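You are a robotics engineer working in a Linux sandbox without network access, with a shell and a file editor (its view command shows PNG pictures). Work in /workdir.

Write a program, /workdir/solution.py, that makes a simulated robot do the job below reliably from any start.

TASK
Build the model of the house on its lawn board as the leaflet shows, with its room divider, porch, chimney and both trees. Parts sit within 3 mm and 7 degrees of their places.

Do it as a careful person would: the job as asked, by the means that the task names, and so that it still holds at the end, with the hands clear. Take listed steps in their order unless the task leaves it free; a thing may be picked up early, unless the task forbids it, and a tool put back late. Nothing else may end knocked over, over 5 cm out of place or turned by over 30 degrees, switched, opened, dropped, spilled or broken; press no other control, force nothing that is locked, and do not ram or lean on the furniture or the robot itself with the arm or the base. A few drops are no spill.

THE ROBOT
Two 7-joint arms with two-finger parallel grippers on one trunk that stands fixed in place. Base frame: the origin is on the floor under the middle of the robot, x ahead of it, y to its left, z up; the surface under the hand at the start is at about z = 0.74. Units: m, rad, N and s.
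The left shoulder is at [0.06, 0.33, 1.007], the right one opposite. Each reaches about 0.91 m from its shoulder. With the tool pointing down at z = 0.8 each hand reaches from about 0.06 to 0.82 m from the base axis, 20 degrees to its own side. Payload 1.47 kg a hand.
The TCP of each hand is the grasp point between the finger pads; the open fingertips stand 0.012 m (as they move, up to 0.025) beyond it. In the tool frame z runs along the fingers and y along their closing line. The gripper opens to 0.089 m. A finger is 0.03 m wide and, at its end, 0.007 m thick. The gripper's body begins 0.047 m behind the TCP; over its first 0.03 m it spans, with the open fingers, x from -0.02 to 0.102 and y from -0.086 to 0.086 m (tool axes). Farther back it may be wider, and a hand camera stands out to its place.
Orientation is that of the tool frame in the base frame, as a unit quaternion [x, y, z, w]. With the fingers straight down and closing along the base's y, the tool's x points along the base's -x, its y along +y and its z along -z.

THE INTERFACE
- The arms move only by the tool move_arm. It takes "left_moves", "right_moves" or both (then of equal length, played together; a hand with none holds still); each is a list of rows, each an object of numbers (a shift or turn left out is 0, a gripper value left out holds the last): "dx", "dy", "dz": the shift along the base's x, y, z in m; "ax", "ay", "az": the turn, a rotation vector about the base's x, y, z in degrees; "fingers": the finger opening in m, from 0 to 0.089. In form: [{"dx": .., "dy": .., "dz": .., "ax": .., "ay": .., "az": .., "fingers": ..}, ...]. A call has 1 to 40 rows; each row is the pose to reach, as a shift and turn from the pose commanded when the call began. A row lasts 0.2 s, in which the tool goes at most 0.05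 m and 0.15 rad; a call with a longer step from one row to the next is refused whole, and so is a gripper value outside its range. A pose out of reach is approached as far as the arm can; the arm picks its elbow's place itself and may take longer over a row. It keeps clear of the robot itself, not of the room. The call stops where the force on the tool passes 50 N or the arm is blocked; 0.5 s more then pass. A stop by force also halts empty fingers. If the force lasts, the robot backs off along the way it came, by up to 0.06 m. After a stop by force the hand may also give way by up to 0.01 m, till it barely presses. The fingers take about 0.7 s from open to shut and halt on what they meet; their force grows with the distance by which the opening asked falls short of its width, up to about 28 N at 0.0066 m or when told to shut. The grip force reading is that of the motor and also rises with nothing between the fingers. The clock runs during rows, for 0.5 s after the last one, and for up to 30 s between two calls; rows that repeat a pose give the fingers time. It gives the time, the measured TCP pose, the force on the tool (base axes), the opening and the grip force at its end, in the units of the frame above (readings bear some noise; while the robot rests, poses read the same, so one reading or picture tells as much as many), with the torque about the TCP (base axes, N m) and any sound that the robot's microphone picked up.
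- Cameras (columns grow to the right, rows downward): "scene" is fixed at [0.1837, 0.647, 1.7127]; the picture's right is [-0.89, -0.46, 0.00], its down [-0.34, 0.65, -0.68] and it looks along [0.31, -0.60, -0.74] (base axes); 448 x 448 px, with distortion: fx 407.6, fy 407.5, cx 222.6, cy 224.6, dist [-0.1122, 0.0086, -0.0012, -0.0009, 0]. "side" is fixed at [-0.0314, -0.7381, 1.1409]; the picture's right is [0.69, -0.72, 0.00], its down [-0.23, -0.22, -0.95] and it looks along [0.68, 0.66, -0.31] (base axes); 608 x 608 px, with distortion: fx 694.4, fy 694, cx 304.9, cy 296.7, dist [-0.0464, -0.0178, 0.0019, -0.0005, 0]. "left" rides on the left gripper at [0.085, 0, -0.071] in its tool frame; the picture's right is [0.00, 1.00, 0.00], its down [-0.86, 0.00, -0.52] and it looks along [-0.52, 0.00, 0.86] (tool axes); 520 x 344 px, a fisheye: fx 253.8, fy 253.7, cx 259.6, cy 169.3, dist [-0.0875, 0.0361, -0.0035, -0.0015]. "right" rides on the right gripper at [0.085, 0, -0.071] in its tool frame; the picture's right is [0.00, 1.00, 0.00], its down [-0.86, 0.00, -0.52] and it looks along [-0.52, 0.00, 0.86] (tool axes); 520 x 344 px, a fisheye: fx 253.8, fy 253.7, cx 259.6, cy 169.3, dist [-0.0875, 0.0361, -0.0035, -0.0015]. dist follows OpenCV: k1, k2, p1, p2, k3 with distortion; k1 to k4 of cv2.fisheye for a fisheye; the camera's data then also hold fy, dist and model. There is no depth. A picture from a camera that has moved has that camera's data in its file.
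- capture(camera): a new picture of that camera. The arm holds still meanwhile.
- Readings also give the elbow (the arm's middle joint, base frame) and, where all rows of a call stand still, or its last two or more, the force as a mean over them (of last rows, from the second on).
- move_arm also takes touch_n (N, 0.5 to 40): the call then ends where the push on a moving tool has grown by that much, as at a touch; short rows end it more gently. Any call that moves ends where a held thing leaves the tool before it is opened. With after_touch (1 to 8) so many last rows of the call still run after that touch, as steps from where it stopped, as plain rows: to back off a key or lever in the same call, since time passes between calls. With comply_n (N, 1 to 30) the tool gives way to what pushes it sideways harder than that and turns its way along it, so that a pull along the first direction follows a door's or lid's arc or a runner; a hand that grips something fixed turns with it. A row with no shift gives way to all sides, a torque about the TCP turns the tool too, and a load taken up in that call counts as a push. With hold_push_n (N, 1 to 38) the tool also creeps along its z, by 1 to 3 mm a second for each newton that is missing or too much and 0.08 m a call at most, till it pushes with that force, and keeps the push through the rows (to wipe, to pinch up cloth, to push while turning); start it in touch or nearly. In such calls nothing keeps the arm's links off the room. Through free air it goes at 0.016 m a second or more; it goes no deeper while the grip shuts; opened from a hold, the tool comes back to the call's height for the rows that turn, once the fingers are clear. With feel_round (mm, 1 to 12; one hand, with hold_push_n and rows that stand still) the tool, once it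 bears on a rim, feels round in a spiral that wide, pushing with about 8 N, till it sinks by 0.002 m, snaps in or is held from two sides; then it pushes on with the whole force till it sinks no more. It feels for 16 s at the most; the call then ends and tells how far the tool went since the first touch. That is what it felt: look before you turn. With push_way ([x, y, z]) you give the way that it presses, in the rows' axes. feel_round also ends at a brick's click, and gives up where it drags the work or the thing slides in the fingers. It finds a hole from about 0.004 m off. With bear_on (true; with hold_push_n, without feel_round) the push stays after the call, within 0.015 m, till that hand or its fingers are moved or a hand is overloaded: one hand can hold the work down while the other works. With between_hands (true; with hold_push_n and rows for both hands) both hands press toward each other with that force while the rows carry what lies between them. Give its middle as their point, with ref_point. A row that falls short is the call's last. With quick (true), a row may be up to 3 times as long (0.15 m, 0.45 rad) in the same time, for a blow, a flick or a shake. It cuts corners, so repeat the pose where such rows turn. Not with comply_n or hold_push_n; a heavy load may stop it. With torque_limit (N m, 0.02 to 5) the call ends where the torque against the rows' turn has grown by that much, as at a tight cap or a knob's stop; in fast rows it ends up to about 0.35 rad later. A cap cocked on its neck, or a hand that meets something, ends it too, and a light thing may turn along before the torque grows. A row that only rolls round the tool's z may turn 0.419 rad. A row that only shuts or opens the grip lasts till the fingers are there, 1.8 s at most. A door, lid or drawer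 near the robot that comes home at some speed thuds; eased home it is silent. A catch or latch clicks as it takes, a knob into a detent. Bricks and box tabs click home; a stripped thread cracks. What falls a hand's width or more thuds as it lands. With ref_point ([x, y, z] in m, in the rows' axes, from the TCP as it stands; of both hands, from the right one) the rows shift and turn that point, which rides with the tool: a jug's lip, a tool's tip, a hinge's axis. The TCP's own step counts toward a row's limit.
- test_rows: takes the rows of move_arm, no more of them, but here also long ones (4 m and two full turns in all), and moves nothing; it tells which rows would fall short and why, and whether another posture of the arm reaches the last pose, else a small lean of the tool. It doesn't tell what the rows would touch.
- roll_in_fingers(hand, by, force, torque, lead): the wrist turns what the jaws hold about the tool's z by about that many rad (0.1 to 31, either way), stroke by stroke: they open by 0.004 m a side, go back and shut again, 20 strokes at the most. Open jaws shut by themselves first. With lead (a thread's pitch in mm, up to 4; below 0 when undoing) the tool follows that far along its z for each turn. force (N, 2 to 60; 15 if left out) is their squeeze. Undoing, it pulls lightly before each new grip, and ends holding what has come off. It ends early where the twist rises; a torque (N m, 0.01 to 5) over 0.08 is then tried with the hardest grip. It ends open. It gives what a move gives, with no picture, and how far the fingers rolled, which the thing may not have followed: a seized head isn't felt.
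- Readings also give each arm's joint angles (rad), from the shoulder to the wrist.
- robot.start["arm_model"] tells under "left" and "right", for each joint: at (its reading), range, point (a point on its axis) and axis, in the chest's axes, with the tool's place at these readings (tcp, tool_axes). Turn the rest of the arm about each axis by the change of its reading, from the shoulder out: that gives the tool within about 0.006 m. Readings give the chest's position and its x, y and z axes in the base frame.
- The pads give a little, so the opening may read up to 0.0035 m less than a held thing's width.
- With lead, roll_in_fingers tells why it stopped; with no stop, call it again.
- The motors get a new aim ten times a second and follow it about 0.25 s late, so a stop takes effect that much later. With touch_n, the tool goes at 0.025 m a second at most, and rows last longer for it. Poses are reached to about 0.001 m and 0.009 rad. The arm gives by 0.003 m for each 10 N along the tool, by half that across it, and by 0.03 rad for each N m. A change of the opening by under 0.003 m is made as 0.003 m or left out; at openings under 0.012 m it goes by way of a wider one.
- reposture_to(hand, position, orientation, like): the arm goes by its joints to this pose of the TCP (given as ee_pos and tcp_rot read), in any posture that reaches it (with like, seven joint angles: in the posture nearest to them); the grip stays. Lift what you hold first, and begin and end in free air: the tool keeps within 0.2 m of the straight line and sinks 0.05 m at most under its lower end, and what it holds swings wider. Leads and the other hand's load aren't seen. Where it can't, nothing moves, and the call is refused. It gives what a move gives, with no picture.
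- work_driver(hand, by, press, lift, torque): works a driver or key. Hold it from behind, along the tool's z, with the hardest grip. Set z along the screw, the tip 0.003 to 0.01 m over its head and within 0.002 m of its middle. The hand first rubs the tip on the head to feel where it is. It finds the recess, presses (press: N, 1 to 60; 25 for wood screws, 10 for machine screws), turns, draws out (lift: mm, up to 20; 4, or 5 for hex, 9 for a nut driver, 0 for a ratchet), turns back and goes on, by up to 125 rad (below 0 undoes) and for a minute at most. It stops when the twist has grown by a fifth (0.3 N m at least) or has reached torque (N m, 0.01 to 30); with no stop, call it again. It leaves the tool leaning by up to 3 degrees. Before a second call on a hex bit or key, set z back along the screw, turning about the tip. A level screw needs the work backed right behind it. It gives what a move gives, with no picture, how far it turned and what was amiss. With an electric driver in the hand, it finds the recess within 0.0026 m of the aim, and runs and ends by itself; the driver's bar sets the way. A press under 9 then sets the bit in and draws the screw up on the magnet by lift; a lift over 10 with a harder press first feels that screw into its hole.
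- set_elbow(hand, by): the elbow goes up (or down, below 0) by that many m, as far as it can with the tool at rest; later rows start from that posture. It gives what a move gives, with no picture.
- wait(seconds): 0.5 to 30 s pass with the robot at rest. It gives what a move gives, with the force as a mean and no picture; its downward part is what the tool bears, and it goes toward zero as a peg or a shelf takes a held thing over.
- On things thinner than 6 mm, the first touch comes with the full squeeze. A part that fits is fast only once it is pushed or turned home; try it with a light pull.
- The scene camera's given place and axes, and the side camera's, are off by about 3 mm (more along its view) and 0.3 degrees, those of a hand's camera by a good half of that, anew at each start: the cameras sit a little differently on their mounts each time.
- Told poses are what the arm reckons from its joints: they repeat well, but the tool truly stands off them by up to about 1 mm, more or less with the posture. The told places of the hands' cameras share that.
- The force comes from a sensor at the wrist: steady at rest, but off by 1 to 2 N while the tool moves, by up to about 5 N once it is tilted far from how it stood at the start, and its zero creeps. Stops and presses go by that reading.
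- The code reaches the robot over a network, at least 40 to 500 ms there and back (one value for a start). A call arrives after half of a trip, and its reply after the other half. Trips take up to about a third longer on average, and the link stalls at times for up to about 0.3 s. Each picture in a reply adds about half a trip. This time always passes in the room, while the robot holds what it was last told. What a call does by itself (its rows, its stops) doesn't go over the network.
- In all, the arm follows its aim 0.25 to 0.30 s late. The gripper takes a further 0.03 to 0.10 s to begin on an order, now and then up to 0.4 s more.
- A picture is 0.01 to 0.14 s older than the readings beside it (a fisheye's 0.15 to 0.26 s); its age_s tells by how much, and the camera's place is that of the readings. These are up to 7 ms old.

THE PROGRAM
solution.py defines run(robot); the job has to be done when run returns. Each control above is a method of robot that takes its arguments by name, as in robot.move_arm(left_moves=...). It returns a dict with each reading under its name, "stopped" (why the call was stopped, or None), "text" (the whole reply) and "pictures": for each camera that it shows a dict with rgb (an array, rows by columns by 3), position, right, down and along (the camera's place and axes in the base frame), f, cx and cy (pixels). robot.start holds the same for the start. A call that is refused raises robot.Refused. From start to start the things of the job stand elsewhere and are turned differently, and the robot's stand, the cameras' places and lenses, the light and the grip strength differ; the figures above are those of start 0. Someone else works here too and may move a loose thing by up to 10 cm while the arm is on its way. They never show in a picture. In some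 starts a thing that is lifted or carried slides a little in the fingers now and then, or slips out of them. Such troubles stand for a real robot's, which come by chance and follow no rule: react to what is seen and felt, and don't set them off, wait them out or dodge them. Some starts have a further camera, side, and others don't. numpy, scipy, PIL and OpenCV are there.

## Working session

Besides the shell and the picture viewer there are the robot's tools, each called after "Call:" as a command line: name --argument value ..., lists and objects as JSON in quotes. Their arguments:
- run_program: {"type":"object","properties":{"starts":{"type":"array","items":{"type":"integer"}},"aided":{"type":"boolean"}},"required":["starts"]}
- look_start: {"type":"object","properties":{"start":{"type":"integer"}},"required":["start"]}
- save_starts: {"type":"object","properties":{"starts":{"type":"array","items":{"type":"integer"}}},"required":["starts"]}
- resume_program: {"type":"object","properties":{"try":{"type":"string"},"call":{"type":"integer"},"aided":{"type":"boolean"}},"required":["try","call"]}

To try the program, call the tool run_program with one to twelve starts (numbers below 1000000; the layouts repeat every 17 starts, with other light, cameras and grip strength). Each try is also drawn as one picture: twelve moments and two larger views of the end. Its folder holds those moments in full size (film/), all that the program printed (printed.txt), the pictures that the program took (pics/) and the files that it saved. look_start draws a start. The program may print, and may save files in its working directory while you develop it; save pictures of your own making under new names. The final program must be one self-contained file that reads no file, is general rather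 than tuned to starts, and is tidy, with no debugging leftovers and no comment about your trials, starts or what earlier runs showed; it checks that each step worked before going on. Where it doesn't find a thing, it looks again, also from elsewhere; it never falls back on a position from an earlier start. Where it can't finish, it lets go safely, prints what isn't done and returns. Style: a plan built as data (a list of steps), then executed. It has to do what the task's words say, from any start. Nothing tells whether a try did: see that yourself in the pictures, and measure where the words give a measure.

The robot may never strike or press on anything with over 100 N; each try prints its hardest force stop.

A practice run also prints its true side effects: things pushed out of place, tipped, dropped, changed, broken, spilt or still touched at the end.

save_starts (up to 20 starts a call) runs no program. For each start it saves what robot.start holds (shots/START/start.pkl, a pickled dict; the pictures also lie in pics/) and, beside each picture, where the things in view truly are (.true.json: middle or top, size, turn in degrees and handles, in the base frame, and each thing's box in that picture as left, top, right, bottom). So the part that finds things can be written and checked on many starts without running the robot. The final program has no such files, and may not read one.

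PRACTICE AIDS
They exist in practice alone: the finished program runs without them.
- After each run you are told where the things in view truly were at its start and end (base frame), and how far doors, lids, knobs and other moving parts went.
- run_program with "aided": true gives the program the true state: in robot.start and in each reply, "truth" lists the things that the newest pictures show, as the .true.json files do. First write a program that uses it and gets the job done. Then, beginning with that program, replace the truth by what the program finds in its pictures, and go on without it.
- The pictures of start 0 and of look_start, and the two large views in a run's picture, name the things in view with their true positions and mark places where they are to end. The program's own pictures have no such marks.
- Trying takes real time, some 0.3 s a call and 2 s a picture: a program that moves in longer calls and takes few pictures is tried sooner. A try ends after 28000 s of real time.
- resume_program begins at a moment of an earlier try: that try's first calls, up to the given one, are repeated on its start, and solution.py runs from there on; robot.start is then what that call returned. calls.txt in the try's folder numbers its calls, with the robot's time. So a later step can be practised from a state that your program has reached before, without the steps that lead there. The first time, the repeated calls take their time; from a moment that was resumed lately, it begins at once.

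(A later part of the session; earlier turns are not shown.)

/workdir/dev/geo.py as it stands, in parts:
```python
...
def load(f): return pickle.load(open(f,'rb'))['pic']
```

```bash
cd /workdir; cat dev/ex5.py; cat dev/summ.py; cat dev/mont.py dev/rot.py; cat shots/0/pics/000_scene.true.json | head -c 5000
```

```text
def run(robot):
    a=A(robot)
    a.jump('left',[0.42,0.38,1.02],Rz(30)@DOWN)
    a.jump('right',[0.42,-0.38,1.02],Rz(-30)@DOWN)
    for h,s in (('left',1),('right',-1)):
        for k,(x,y,yaw) in enumerate([(0.42,0.38,30),(0.62,0.36,25),(0.62,0.10,0),(0.42,0.10,0)]):
            a.go(h,[x,s*y,1.02],Rz(s*yaw)@DOWN,hold=1); a.snap(h,'%s%d'%(h,k))
        a.go(h,[0.36,s*0.36,1.05],Rz(s*30)@DOWN)
import json,glob,pickle,numpy as np,cv2
for s in range(17):
    d=pickle.load(open(f'shots/{s}/start.pkl','rb'))
    things={}
    for f in sorted(glob.glob(f'shots/{s}/pics/*.true.json')):
        for t in json.load(open(f))['things']:
            things[(t['name'],tuple(t['centre']))]=t
    print('---',s,list(d['pictures']),d['left_ee_pos'],d['right_ee_pos'],d['chest position'],d['pictures']['scene']['position'])
    for k,t in sorted(things.items()):
        print('  ',t['name'],t['centre'],t['size'],t['yaw'],t['tilt'],t['foot_top_z'])
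import cv2,numpy as np,sys
def mont(files,out,cols,scale=1.0):
    ims=[cv2.imread(f) if isinstance(f,str) else f for f in files]
    ims=[cv2.resize(i,None,fx=scale,fy=scale,interpolation=cv2.INTER_CUBIC if scale>1 else cv2.INTER_AREA) for i in ims if i is not None]
    h=max(i.shape[0] for i in ims);w=max(i.shape[1] for i in ims)
    rows=(len(ims)+cols-1)//cols
    M=np.zeros((rows*h,cols*w,3),np.uint8)
    for k,i in enumerate(ims):
        M[k//cols*h:k//cols*h+i.shape[0],k%cols*w:k%cols*w+i.shape[1]]=i
    cv2.imwrite(out,M)
if __name__=='__main__':
    mont(sys.argv[4:],sys.argv[1],int(sys.argv[2]),float(sys.argv[3]))
import sys,cv2
sys.path.insert(0,'/workdir/dev')
from mont import mont
mont([cv2.imread(f)[::-1,::-1] for f in sys.argv[4:]],sys.argv[1],int(sys.argv[2]),float(sys.argv[3]))
{"time_s": 0.0, "things": [{"name": "room divider", "centre": [0.603, 0.296, 0.784], "size": [0.093, 0.008, 0.068], "yaw": -92.0, "tilt": 0, "foot_top_z": [0.75, 0.818], "box": [125, 303, 154, 345]}, {"name": "doorway wall", "centre": [0.647, 0.295, 0.788], "size": [0.153, 0.008, 0.075], "yaw": -92.0, "tilt": 0, "foot_top_z": [0.75, 0.825], "box": [103, 286, 148, 345]}, {"name": "window wall", "centre": [0.691, 0.293, 0.788], "size": [0.153, 0.008, 0.075], "yaw": -92.0, "tilt": 0, "foot_top_z": [0.75, 0.825], "box": [89, 279, 135, 338]}, {"name": "gable wall", "centre": [0.735, 0.291, 0.806], "size": [0.11, 0.008, 0.111], "yaw": -92.0, "tilt": 0, "foot_top_z": [0.75, 0.861], "box": [82, 278, 118, 323]}, {"name": "gable wall", "centre": [0.779, 0.289, 0.806], "size": [0.11, 0.008, 0.111], "yaw": -92.0, "tilt": 0, "foot_top_z": [0.75, 0.861], "box": [70, 271, 104, 316]}, {"name": "model door", "centre": [0.482, -0.214, 0.777], "size": [0.024, 0.008, 0.052], "yaw": -90.0, "tilt": 0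, "foot_top_z": [0.75, 0.803], "box": [263, 207, 269, 222]}, {"name": "porch column", "centre": [0.482, -0.27, 0.782], "size": [0.01, 0.01, 0.064], "yaw": -90.0, "tilt": 0, "foot_top_z": [0.75, 0.814], "box": [271, 196, 275, 210]}, {"name": "porch column", "centre": [0.482, -0.326, 0.782], "size": [0.01, 0.01, 0.064], "yaw": -90.0, "tilt": 0, "foot_top_z": [0.75, 0.814], "box": [277, 185, 281, 199]}, {"name": "model fir", "centre": [0.441, -0.135, 0.755], "size": [0.034, 0.034, 0.085], "yaw": -34.0, "tilt": 101, "foot_top_z": [0.728, 0.782], "box": [255, 236, 279, 247]}, {"name": "model maple", "centre": [0.464, -0.421, 0.772], "size": [0.038, 0.038, 0.063], "yaw": 47.0, "tilt": 0, "foot_top_z": [0.74, 0.803], "box": [289, 172, 299, 188]}, {"name": "model chimney", "centre": [0.538, -0.326, 0.818], "size": [0.022, 0.022, 0.136], "yaw": -90.0, "tilt": 0, "foot_top_z": [0.75, 0.886], "box": [260, 161, 271, 195]}, {"name": "porch canopy", "centre": [0.476, 0.026, 0.745], "size": [0.08, 0.046, 0.01], "yaw": -96.0, "tilt": 0, "foot_top_z": [0.74, 0.75], "box": [219, 263, 247, 290]}, {"name": "model roof", "centre": [0.682, -0.34, 0.771], "size": [0.192, 0.132, 0.063], "yaw": 111.0, "tilt": 0, "foot_top_z": [0.74, 0.803], "box": [206, 151, 248, 202]}, {"name": "small parts holder", "centre": [0.51, -0.27, 0.749], "size": [0.16, 0.1, 0.018], "yaw": -90.0, "tilt": 0, "foot_top_z": [0.74, 0.758], "box": [240, 188, 287, 230]}, {"name": "lawn board", "centre": [0.63, 0.0, 0.75], "size": [0.3, 0.2, 0.02], "yaw": -90.0, "tilt": 0, "foot_top_z": [0.74, 0.76], "box": [135, 206, 243, 301]}]}
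```

```bash
cd /workdir; python3 dev/rot.py view/a.png 3 1.0 runs/006_start0/left{0,1,2,3}.png runs/006_start0/right{0,1,2,3}.png; python3 dev/mont.py view/b.png 2 1.3 start0/pics/000_scene.png start0/pics/000_side.png; ls runs/002_start0 runs/004_start0 runs/005_start0 | tr '\n' ' '
```

```text
runs/002_start0: board_near.pkl board_near.png board_near2.pkl board_near2.png board_top.pkl board_top.png board_top_l.pkl board_top_l.png board_top_r.pkl board_top_r.png calls.txt canopy.pkl canopy.png door.pkl door.png film film.png fir.pkl fir.png holder.pkl holder.png leaf_all.pkl leaf_all.png leaf_b0.pkl leaf_b0.png leaf_b1.pkl leaf_b1.png leaf_b2.pkl leaf_b2.png leaf_t0.pkl leaf_t0.png leaf_t1.pkl leaf_t1.png leaf_t2.pkl leaf_t2.png pics printed.txt rack0.pkl rack0.png rack1.pkl rack1.png rack2.pkl rack2.png rack3.pkl rack3.png roof.pkl roof.png solution.py  runs/004_start0: calls.txt divider_above.pkl divider_above.png divider_back.pkl divider_back.png divider_edge.pkl divider_edge.png divider_face.pkl divider_face.png divider_held.pkl divider_held.png doorway_above.pkl doorway_above.png doorway_back.pkl doorway_back.png doorway_edge.pkl doorway_edge.png doorway_face.pkl doorway_face.png doorway_held.pkl doorway_held.png film film.png gable_above.pkl gable_above.png gable_back.pkl gable_back.png gable_edge.pkl gable_edge.png gable_face.pkl gable_face.png gable_held.pkl gable_held.png hand_25.pkl hand_25.png hand_8.pkl hand_8.png hand_80.pkl hand_80.png hand_open.pkl hand_open.png pics printed.txt solution.py window_above.pkl window_above.png window_back.pkl window_back.png window_edge.pkl window_edge.png window_face.pkl window_face.png window_held.pkl window_held.png  runs/005_start0: bg.pkl bg.png calls.txt chimney_above.pkl chimney_above.png chimney_diag.pkl chimney_diag.png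 chimney_edge.pkl chimney_edge.png chimney_face.pkl chimney_face.png chimney_grip.pkl chimney_grip.png chimney_held.pkl chimney_held.png column_above.pkl column_above.png column_diag.pkl column_diag.png column_edge.pkl column_edge.png column_face.pkl column_face.png column_grip.pkl column_grip.png column_held.pkl column_held.png door_above.pkl door_above.png door_diag.pkl door_diag.png door_edge.pkl door_edge.png door_face.pkl door_face.png door_grip.pkl door_grip.png door_held.pkl door_held.png film film.png fir_above.pkl fir_above.png fir_diag.pkl fir_diag.png fir_edge.pkl fir_edge.png fir_face.pkl fir_face.png fir_grip.pkl fir_grip.png fir_held.pkl fir_held.png maple_above.pkl maple_above.png maple_diag.pkl maple_diag.png maple_edge.pkl maple_edge.png maple_face.pkl maple_face.png maple_grip.pkl maple_grip.png maple_held.pkl maple_held.png pics printed.txt roof_above.pkl roof_above.png roof_diag.pkl roof_diag.png roof_edge.pkl roof_edge.png roof_face.pkl roof_face.png roof_grip.pkl roof_grip.png roof_held.pkl roof_held.png roof_under135.pkl roof_under135.png roof_under180.pkl roof_under180.png roof_under90.pkl roof_under90.png solution.py 
```

View /workdir/view/a.png

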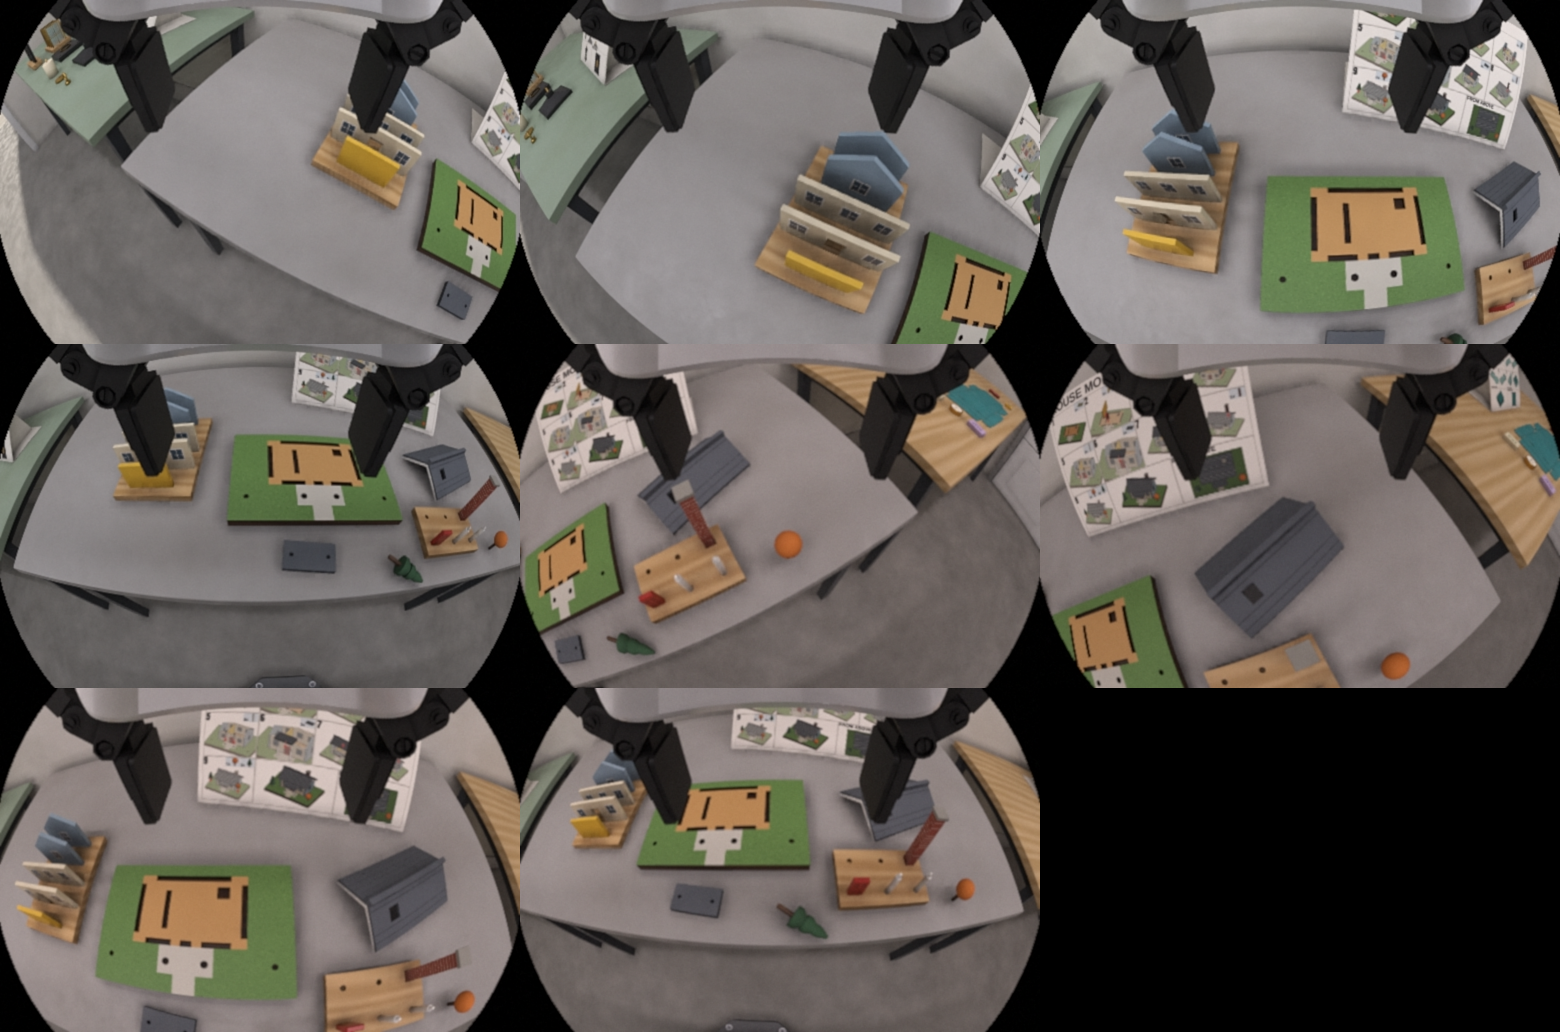

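View /workdir/view/b.png

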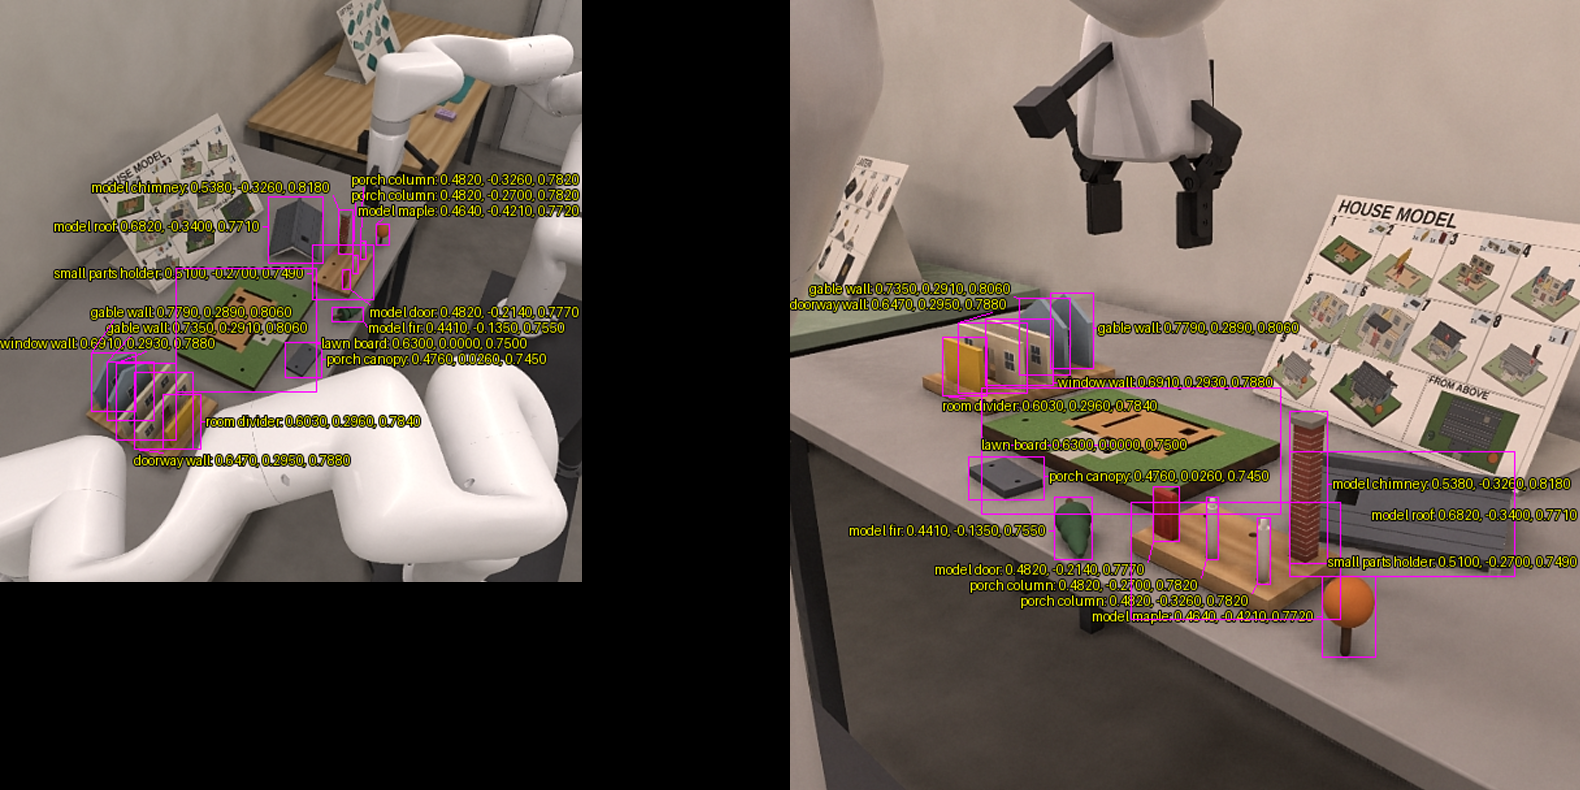

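```bash
cd /workdir; python3 dev/rot.py view/a.png 3 1.0 runs/002_start0/leaf_{t0,t1,t2,b0,b1,b2}.png; python3 dev/rot.py view/b.png 3 1.0 runs/004_start0/{divider,doorway,gable}_{held,face,edge}.png
```

```text
(no output)
```

View /workdir/view/a.png

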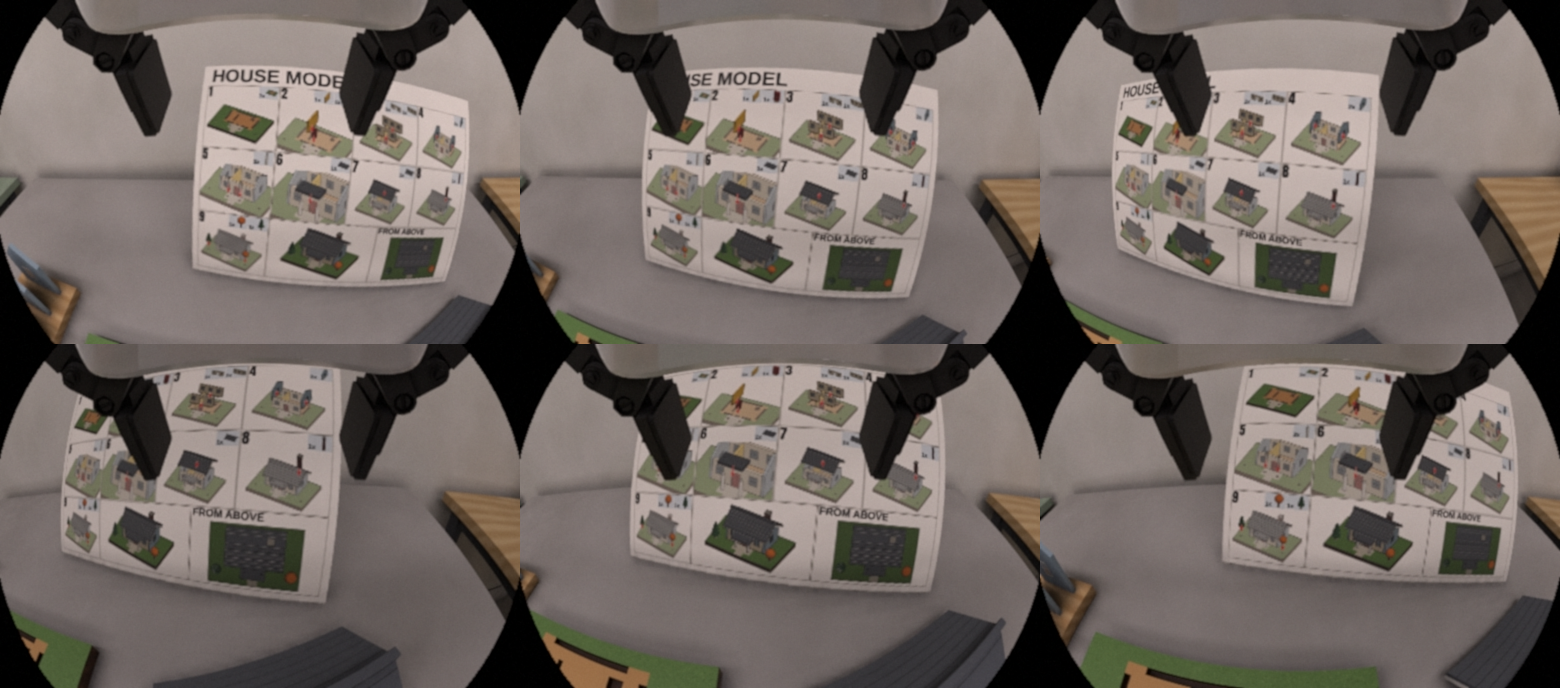

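View /workdir/view/b.png

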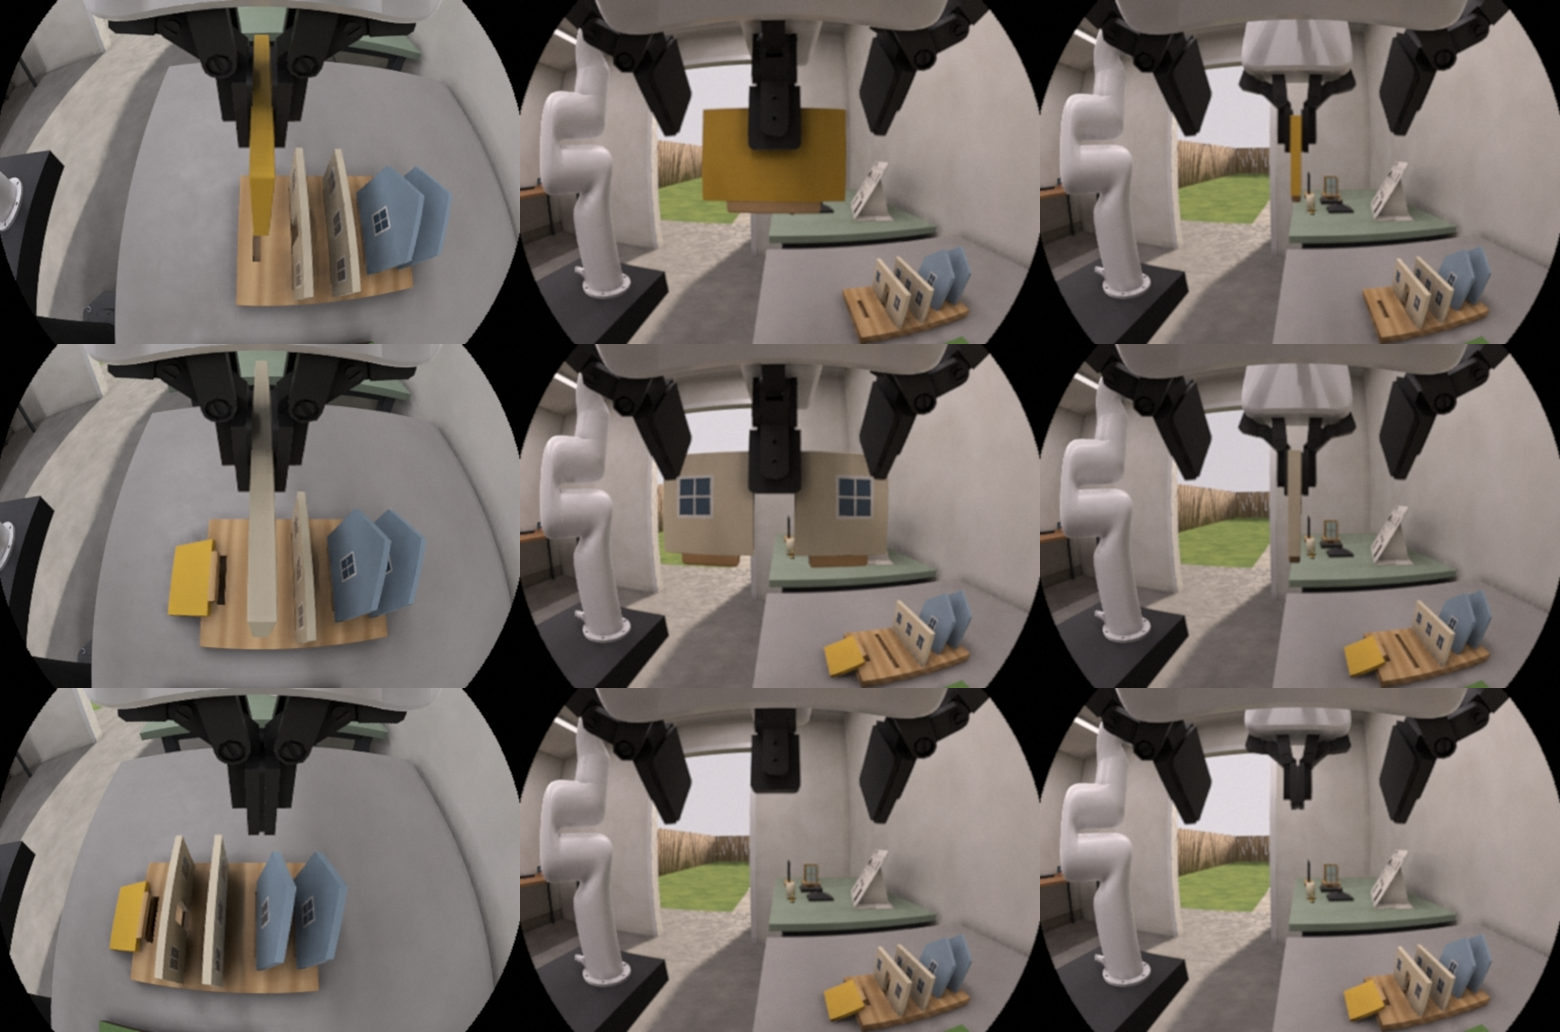

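```bash
cd /workdir; cat > dev/lay.py <<'E'
import json,glob,pickle,numpy as np
def truths(s):
    things={}
    for f in sorted(glob.glob(f'/workdir/shots/{s}/pics/*.true.json')):
        for t in json.load(open(f))['things']:
            things[(t['name'],tuple(t['centre']))]=t
    return [t for k,t in sorted(things.items())]
if __name__=='__main__':
  for s in range(17):
    T=truths(s);o=[]
    for n,k in (('lawn board','B'),('room divider','div'),('gable wall','gab'),('small parts holder','H'),('model roof','R'),('porch canopy','C'),('model fir','F'),('model maple','M')):
        c=[t for t in T if t['name']==n]
        if c:
            t=c[-1];o.append('%s %d,%d,%d'%(k,t['centre'][0]*1000,t['centre'][1]*1000,t['yaw'])+('/z%d'%(t['centre'][2]*1000) if k in 'FM' else ''))
    print(s,' | '.join(o))
E
python3 dev/lay.py; python3 dev/rot.py view/a.png 3 1.0 runs/005_start0/{column,chimney,maple}_{above,held,face}.png;  python3 dev/rot.py view/b.png 3 1.0 runs/005_start0/{fir,roof}_{above,held,face}.png runs/005_start0/roof_{edge,diag}.png runs/005_start0/door_face.png
```

```text
0 B 630,0,-90 | div 603,296,-92 | gab 779,289,-92 | H 510,-270,-90 | R 682,-340,111 | C 476,26,-96 | F 441,-135,-34/z755 | M 464,-421,47/z772
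1 div 631,398,-73 | gab 799,450,-73 | H 550,-195,-98 | R 751,-282,0 | C 519,153,-103 | F 508,151,-34/z765 | M 614,-138,-164/z772
2 B 680,50,-90 | div 629,394,-120 | gab 781,306,-120 | H 572,-201,-89 | R 739,-332,-100 | C 520,-38,-116 | F 521,-30,173/z765 | M 515,-390,32/z772
3 B 630,-50,-90 | div 659,250,-86 | gab 835,261,-86 | H 499,-322,-95 | R 657,-404,-97 | C 470,-107,-97 | F 464,25,6/z755 | M 480,-81,-83/z782
4 B 680,0,-90 | div 688,281,-86 | gab 864,293,-86 | H 560,-270,-90 | R 730,-299,-93 | C 517,139,68 | F 556,39,8/z755 | M 468,-327,37/z772
5 B 680,50,-90 | div 694,403,-124 | gab 840,304,-124 | H 550,-211,-91 | R 728,-295,-116 | C 522,-64,111 | F 553,-375,-23/z755 | M 530,62,138/z772
6 B 630,-50,-90 | div 485,236,-91 | gab 661,232,-91 | H 481,-335,-91 | R 676,-332,-166 | C 472,35,23 | F 428,-43,-114/z755 | M 548,-488,-69/z772
7 B 630,50,-90 | div 582,362,-104 | gab 752,318,-104 | H 508,-231,-91 | R 676,-307,-70 | C 472,71,103 | F 474,-351,-169/z758 | M 781,-104,-101/z772
8 B 580,50,-90 | div 503,373,-97 | gab 678,353,-97 | H 453,-208,-87 | R 621,-230,-85 | C 428,-50,-98 | F 384,68,165/z755 | M 481,-207,-87/z782
9 div 673,219,-86 | gab 849,232,-86 | H 538,-304,-89 | R 701,-357,88 | C 514,-140,-110 | F 505,-153,-171/z765 | M 520,-451,141/z772
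10 B 580,-50,-90 | div 605,295,-123 | gab 751,198,-123 | H 437,-335,-95 | R 635,-349,58 | C 406,-72,-4 | F 438,17,47/z755 | M 491,-493,-89/z772
11 B 530,50,-90 | div 407,376,-90 | gab 583,377,-90 | H 408,-206,-95 | R 565,-231,-101 | C 358,-31,-84 | F 368,62,90/z755 | M 411,-361,59/z772
12 B 630,-100,-90 | div 609,206,-103 | gab 781,166,-103 | H 487,-366,-96 | R 666,-421,-2 | C 479,-150,-88 | F 440,-472,-142/z755 | M 770,-275,85/z772
13 B 630,-100,-90 | div 556,161,-91 | gab 732,159,-91 | H 519,-382,-91 | R 678,-427,-88 | C 460,-17,-99 | F 445,-252,-97/z755 | M 498,-512,128/z772
14 B 730,50,-90 | div 593,361,-91 | gab 769,358,-91 | H 595,-210,-84 | R 779,-299,-101 | C 552,33,-49 | F 555,-351,-86/z755 | M 622,-208,-84/z782
15 B 730,0,-90 | div 602,258,-69 | gab 767,321,-69 | H 622,-325,-95 | R 763,-301,-91 | C 569,-69,-78 | F 570,44,-15/z755 | M 535,-77,-176/z772
16 B 530,0,-90 | div 456,285,-80 | gab 630,315,-80 | H 419,-257,-80 | R 585,-367,-102 | C 358,39,-127 | F 394,-381,117/z755 | M 391,-132,103/z772
```

View /workdir/view/a.png

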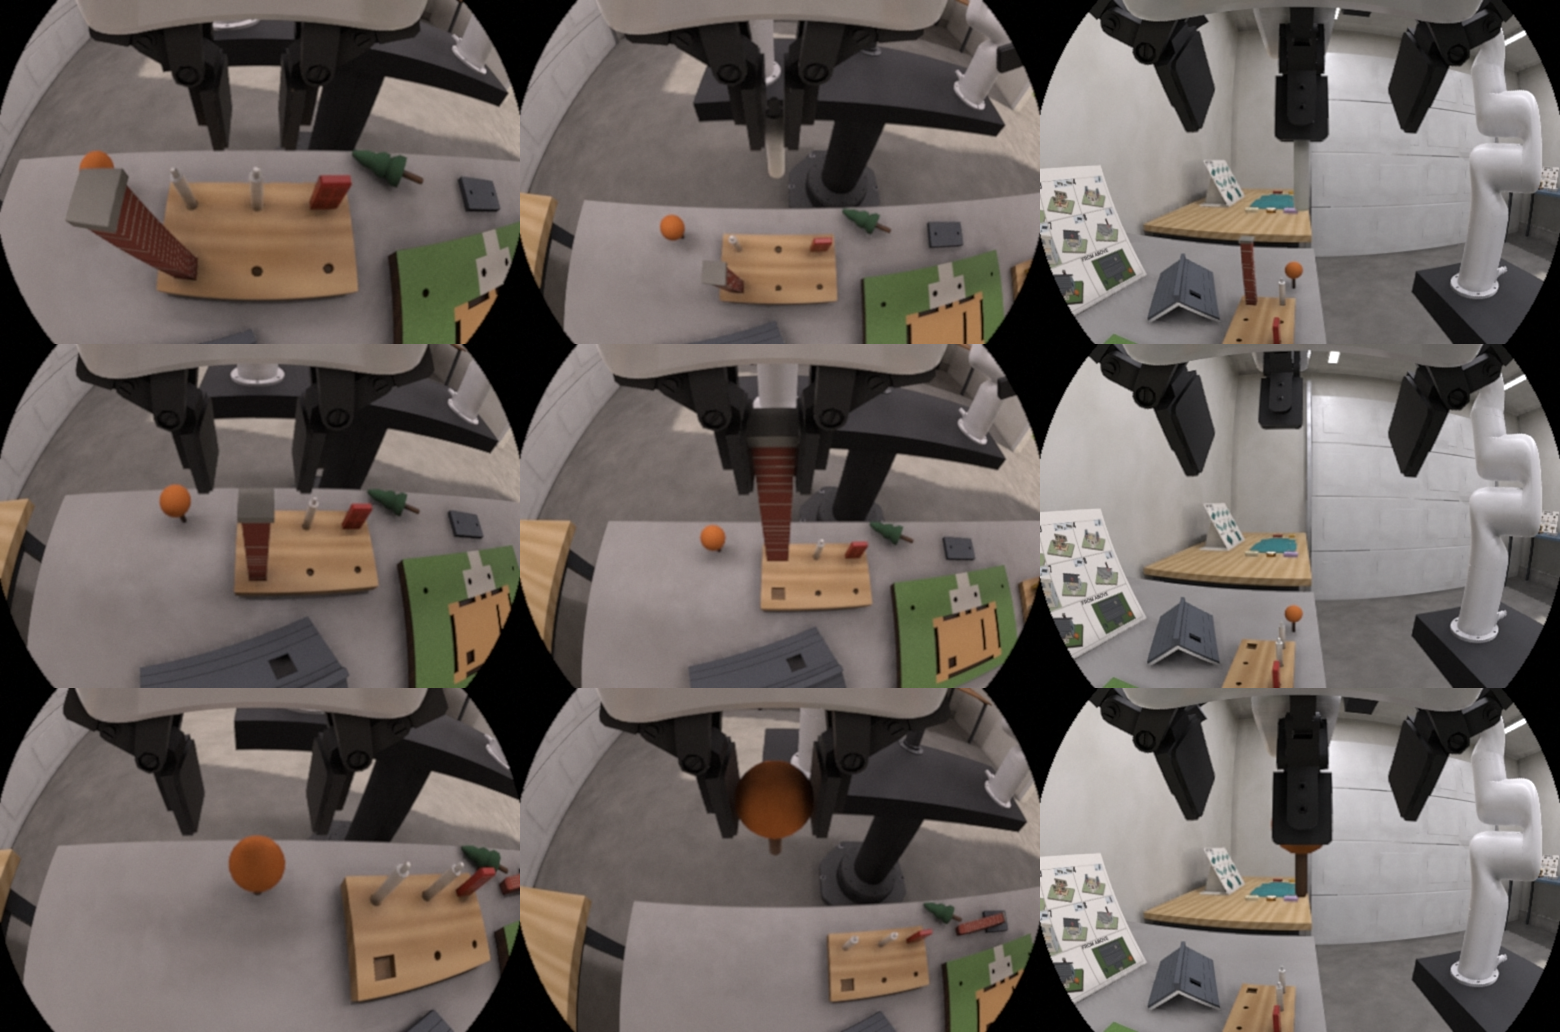

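View /workdir/view/b.png

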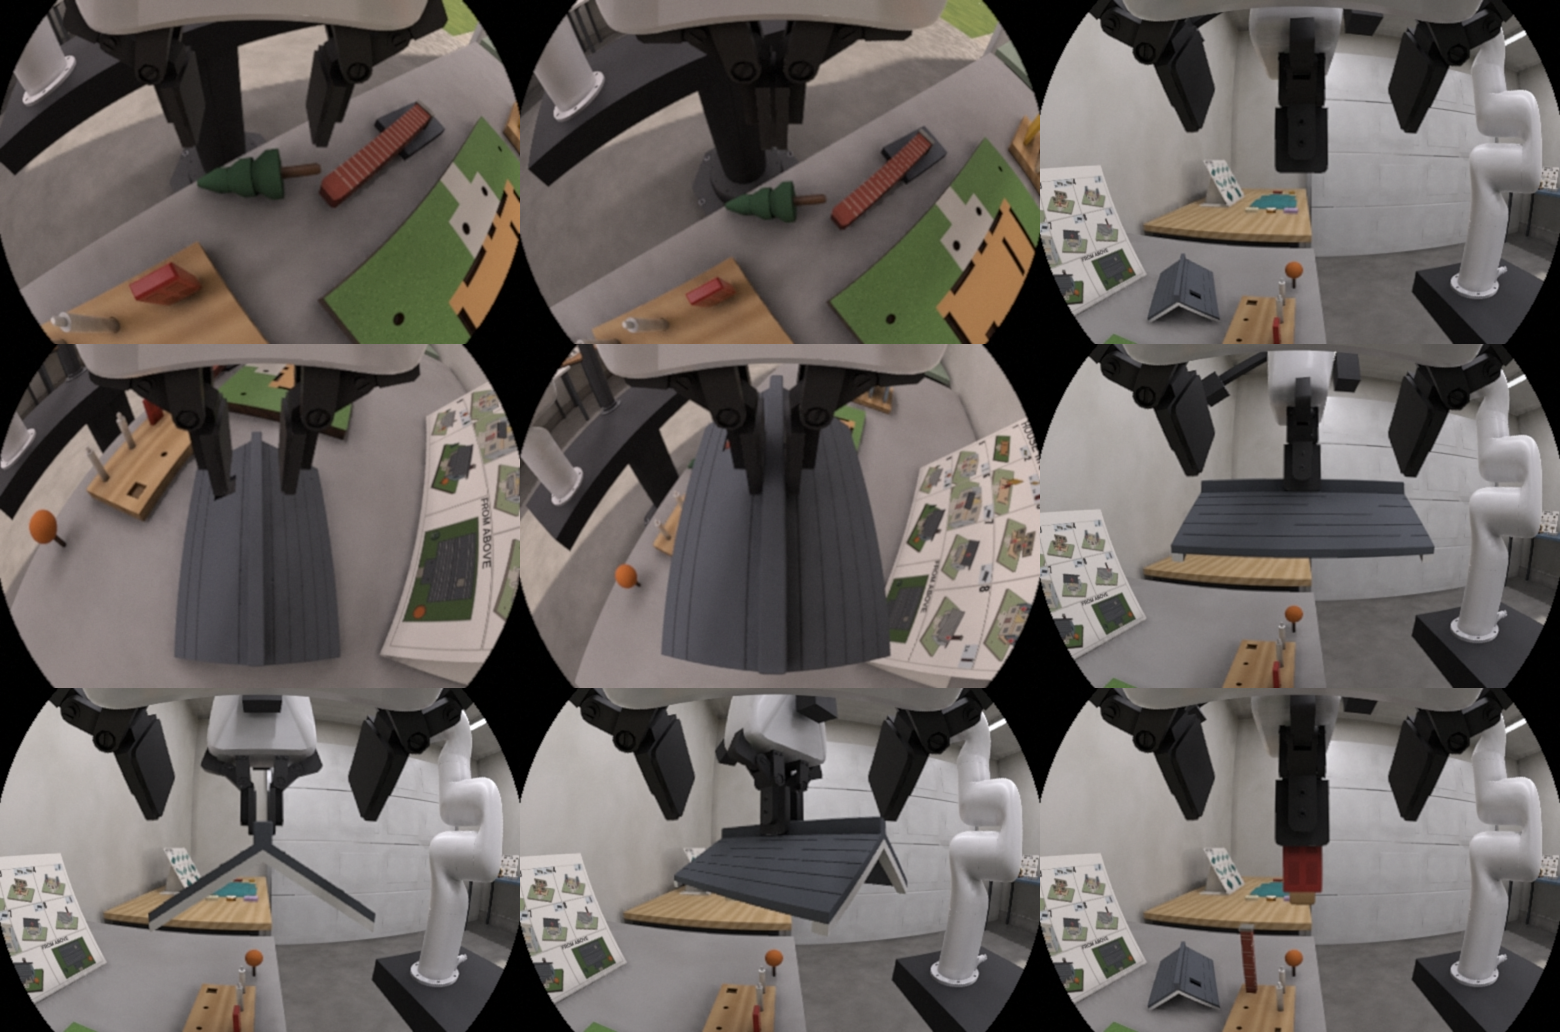

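```bash
cd /workdir; python3 dev/rot.py view/a.png 5 0.6 $(for s in $(seq 0 16); do echo shots/$s/pics/000_right.png; done) runs/006_start{1,3,5}/left2.png
```

```text
(no output)
```

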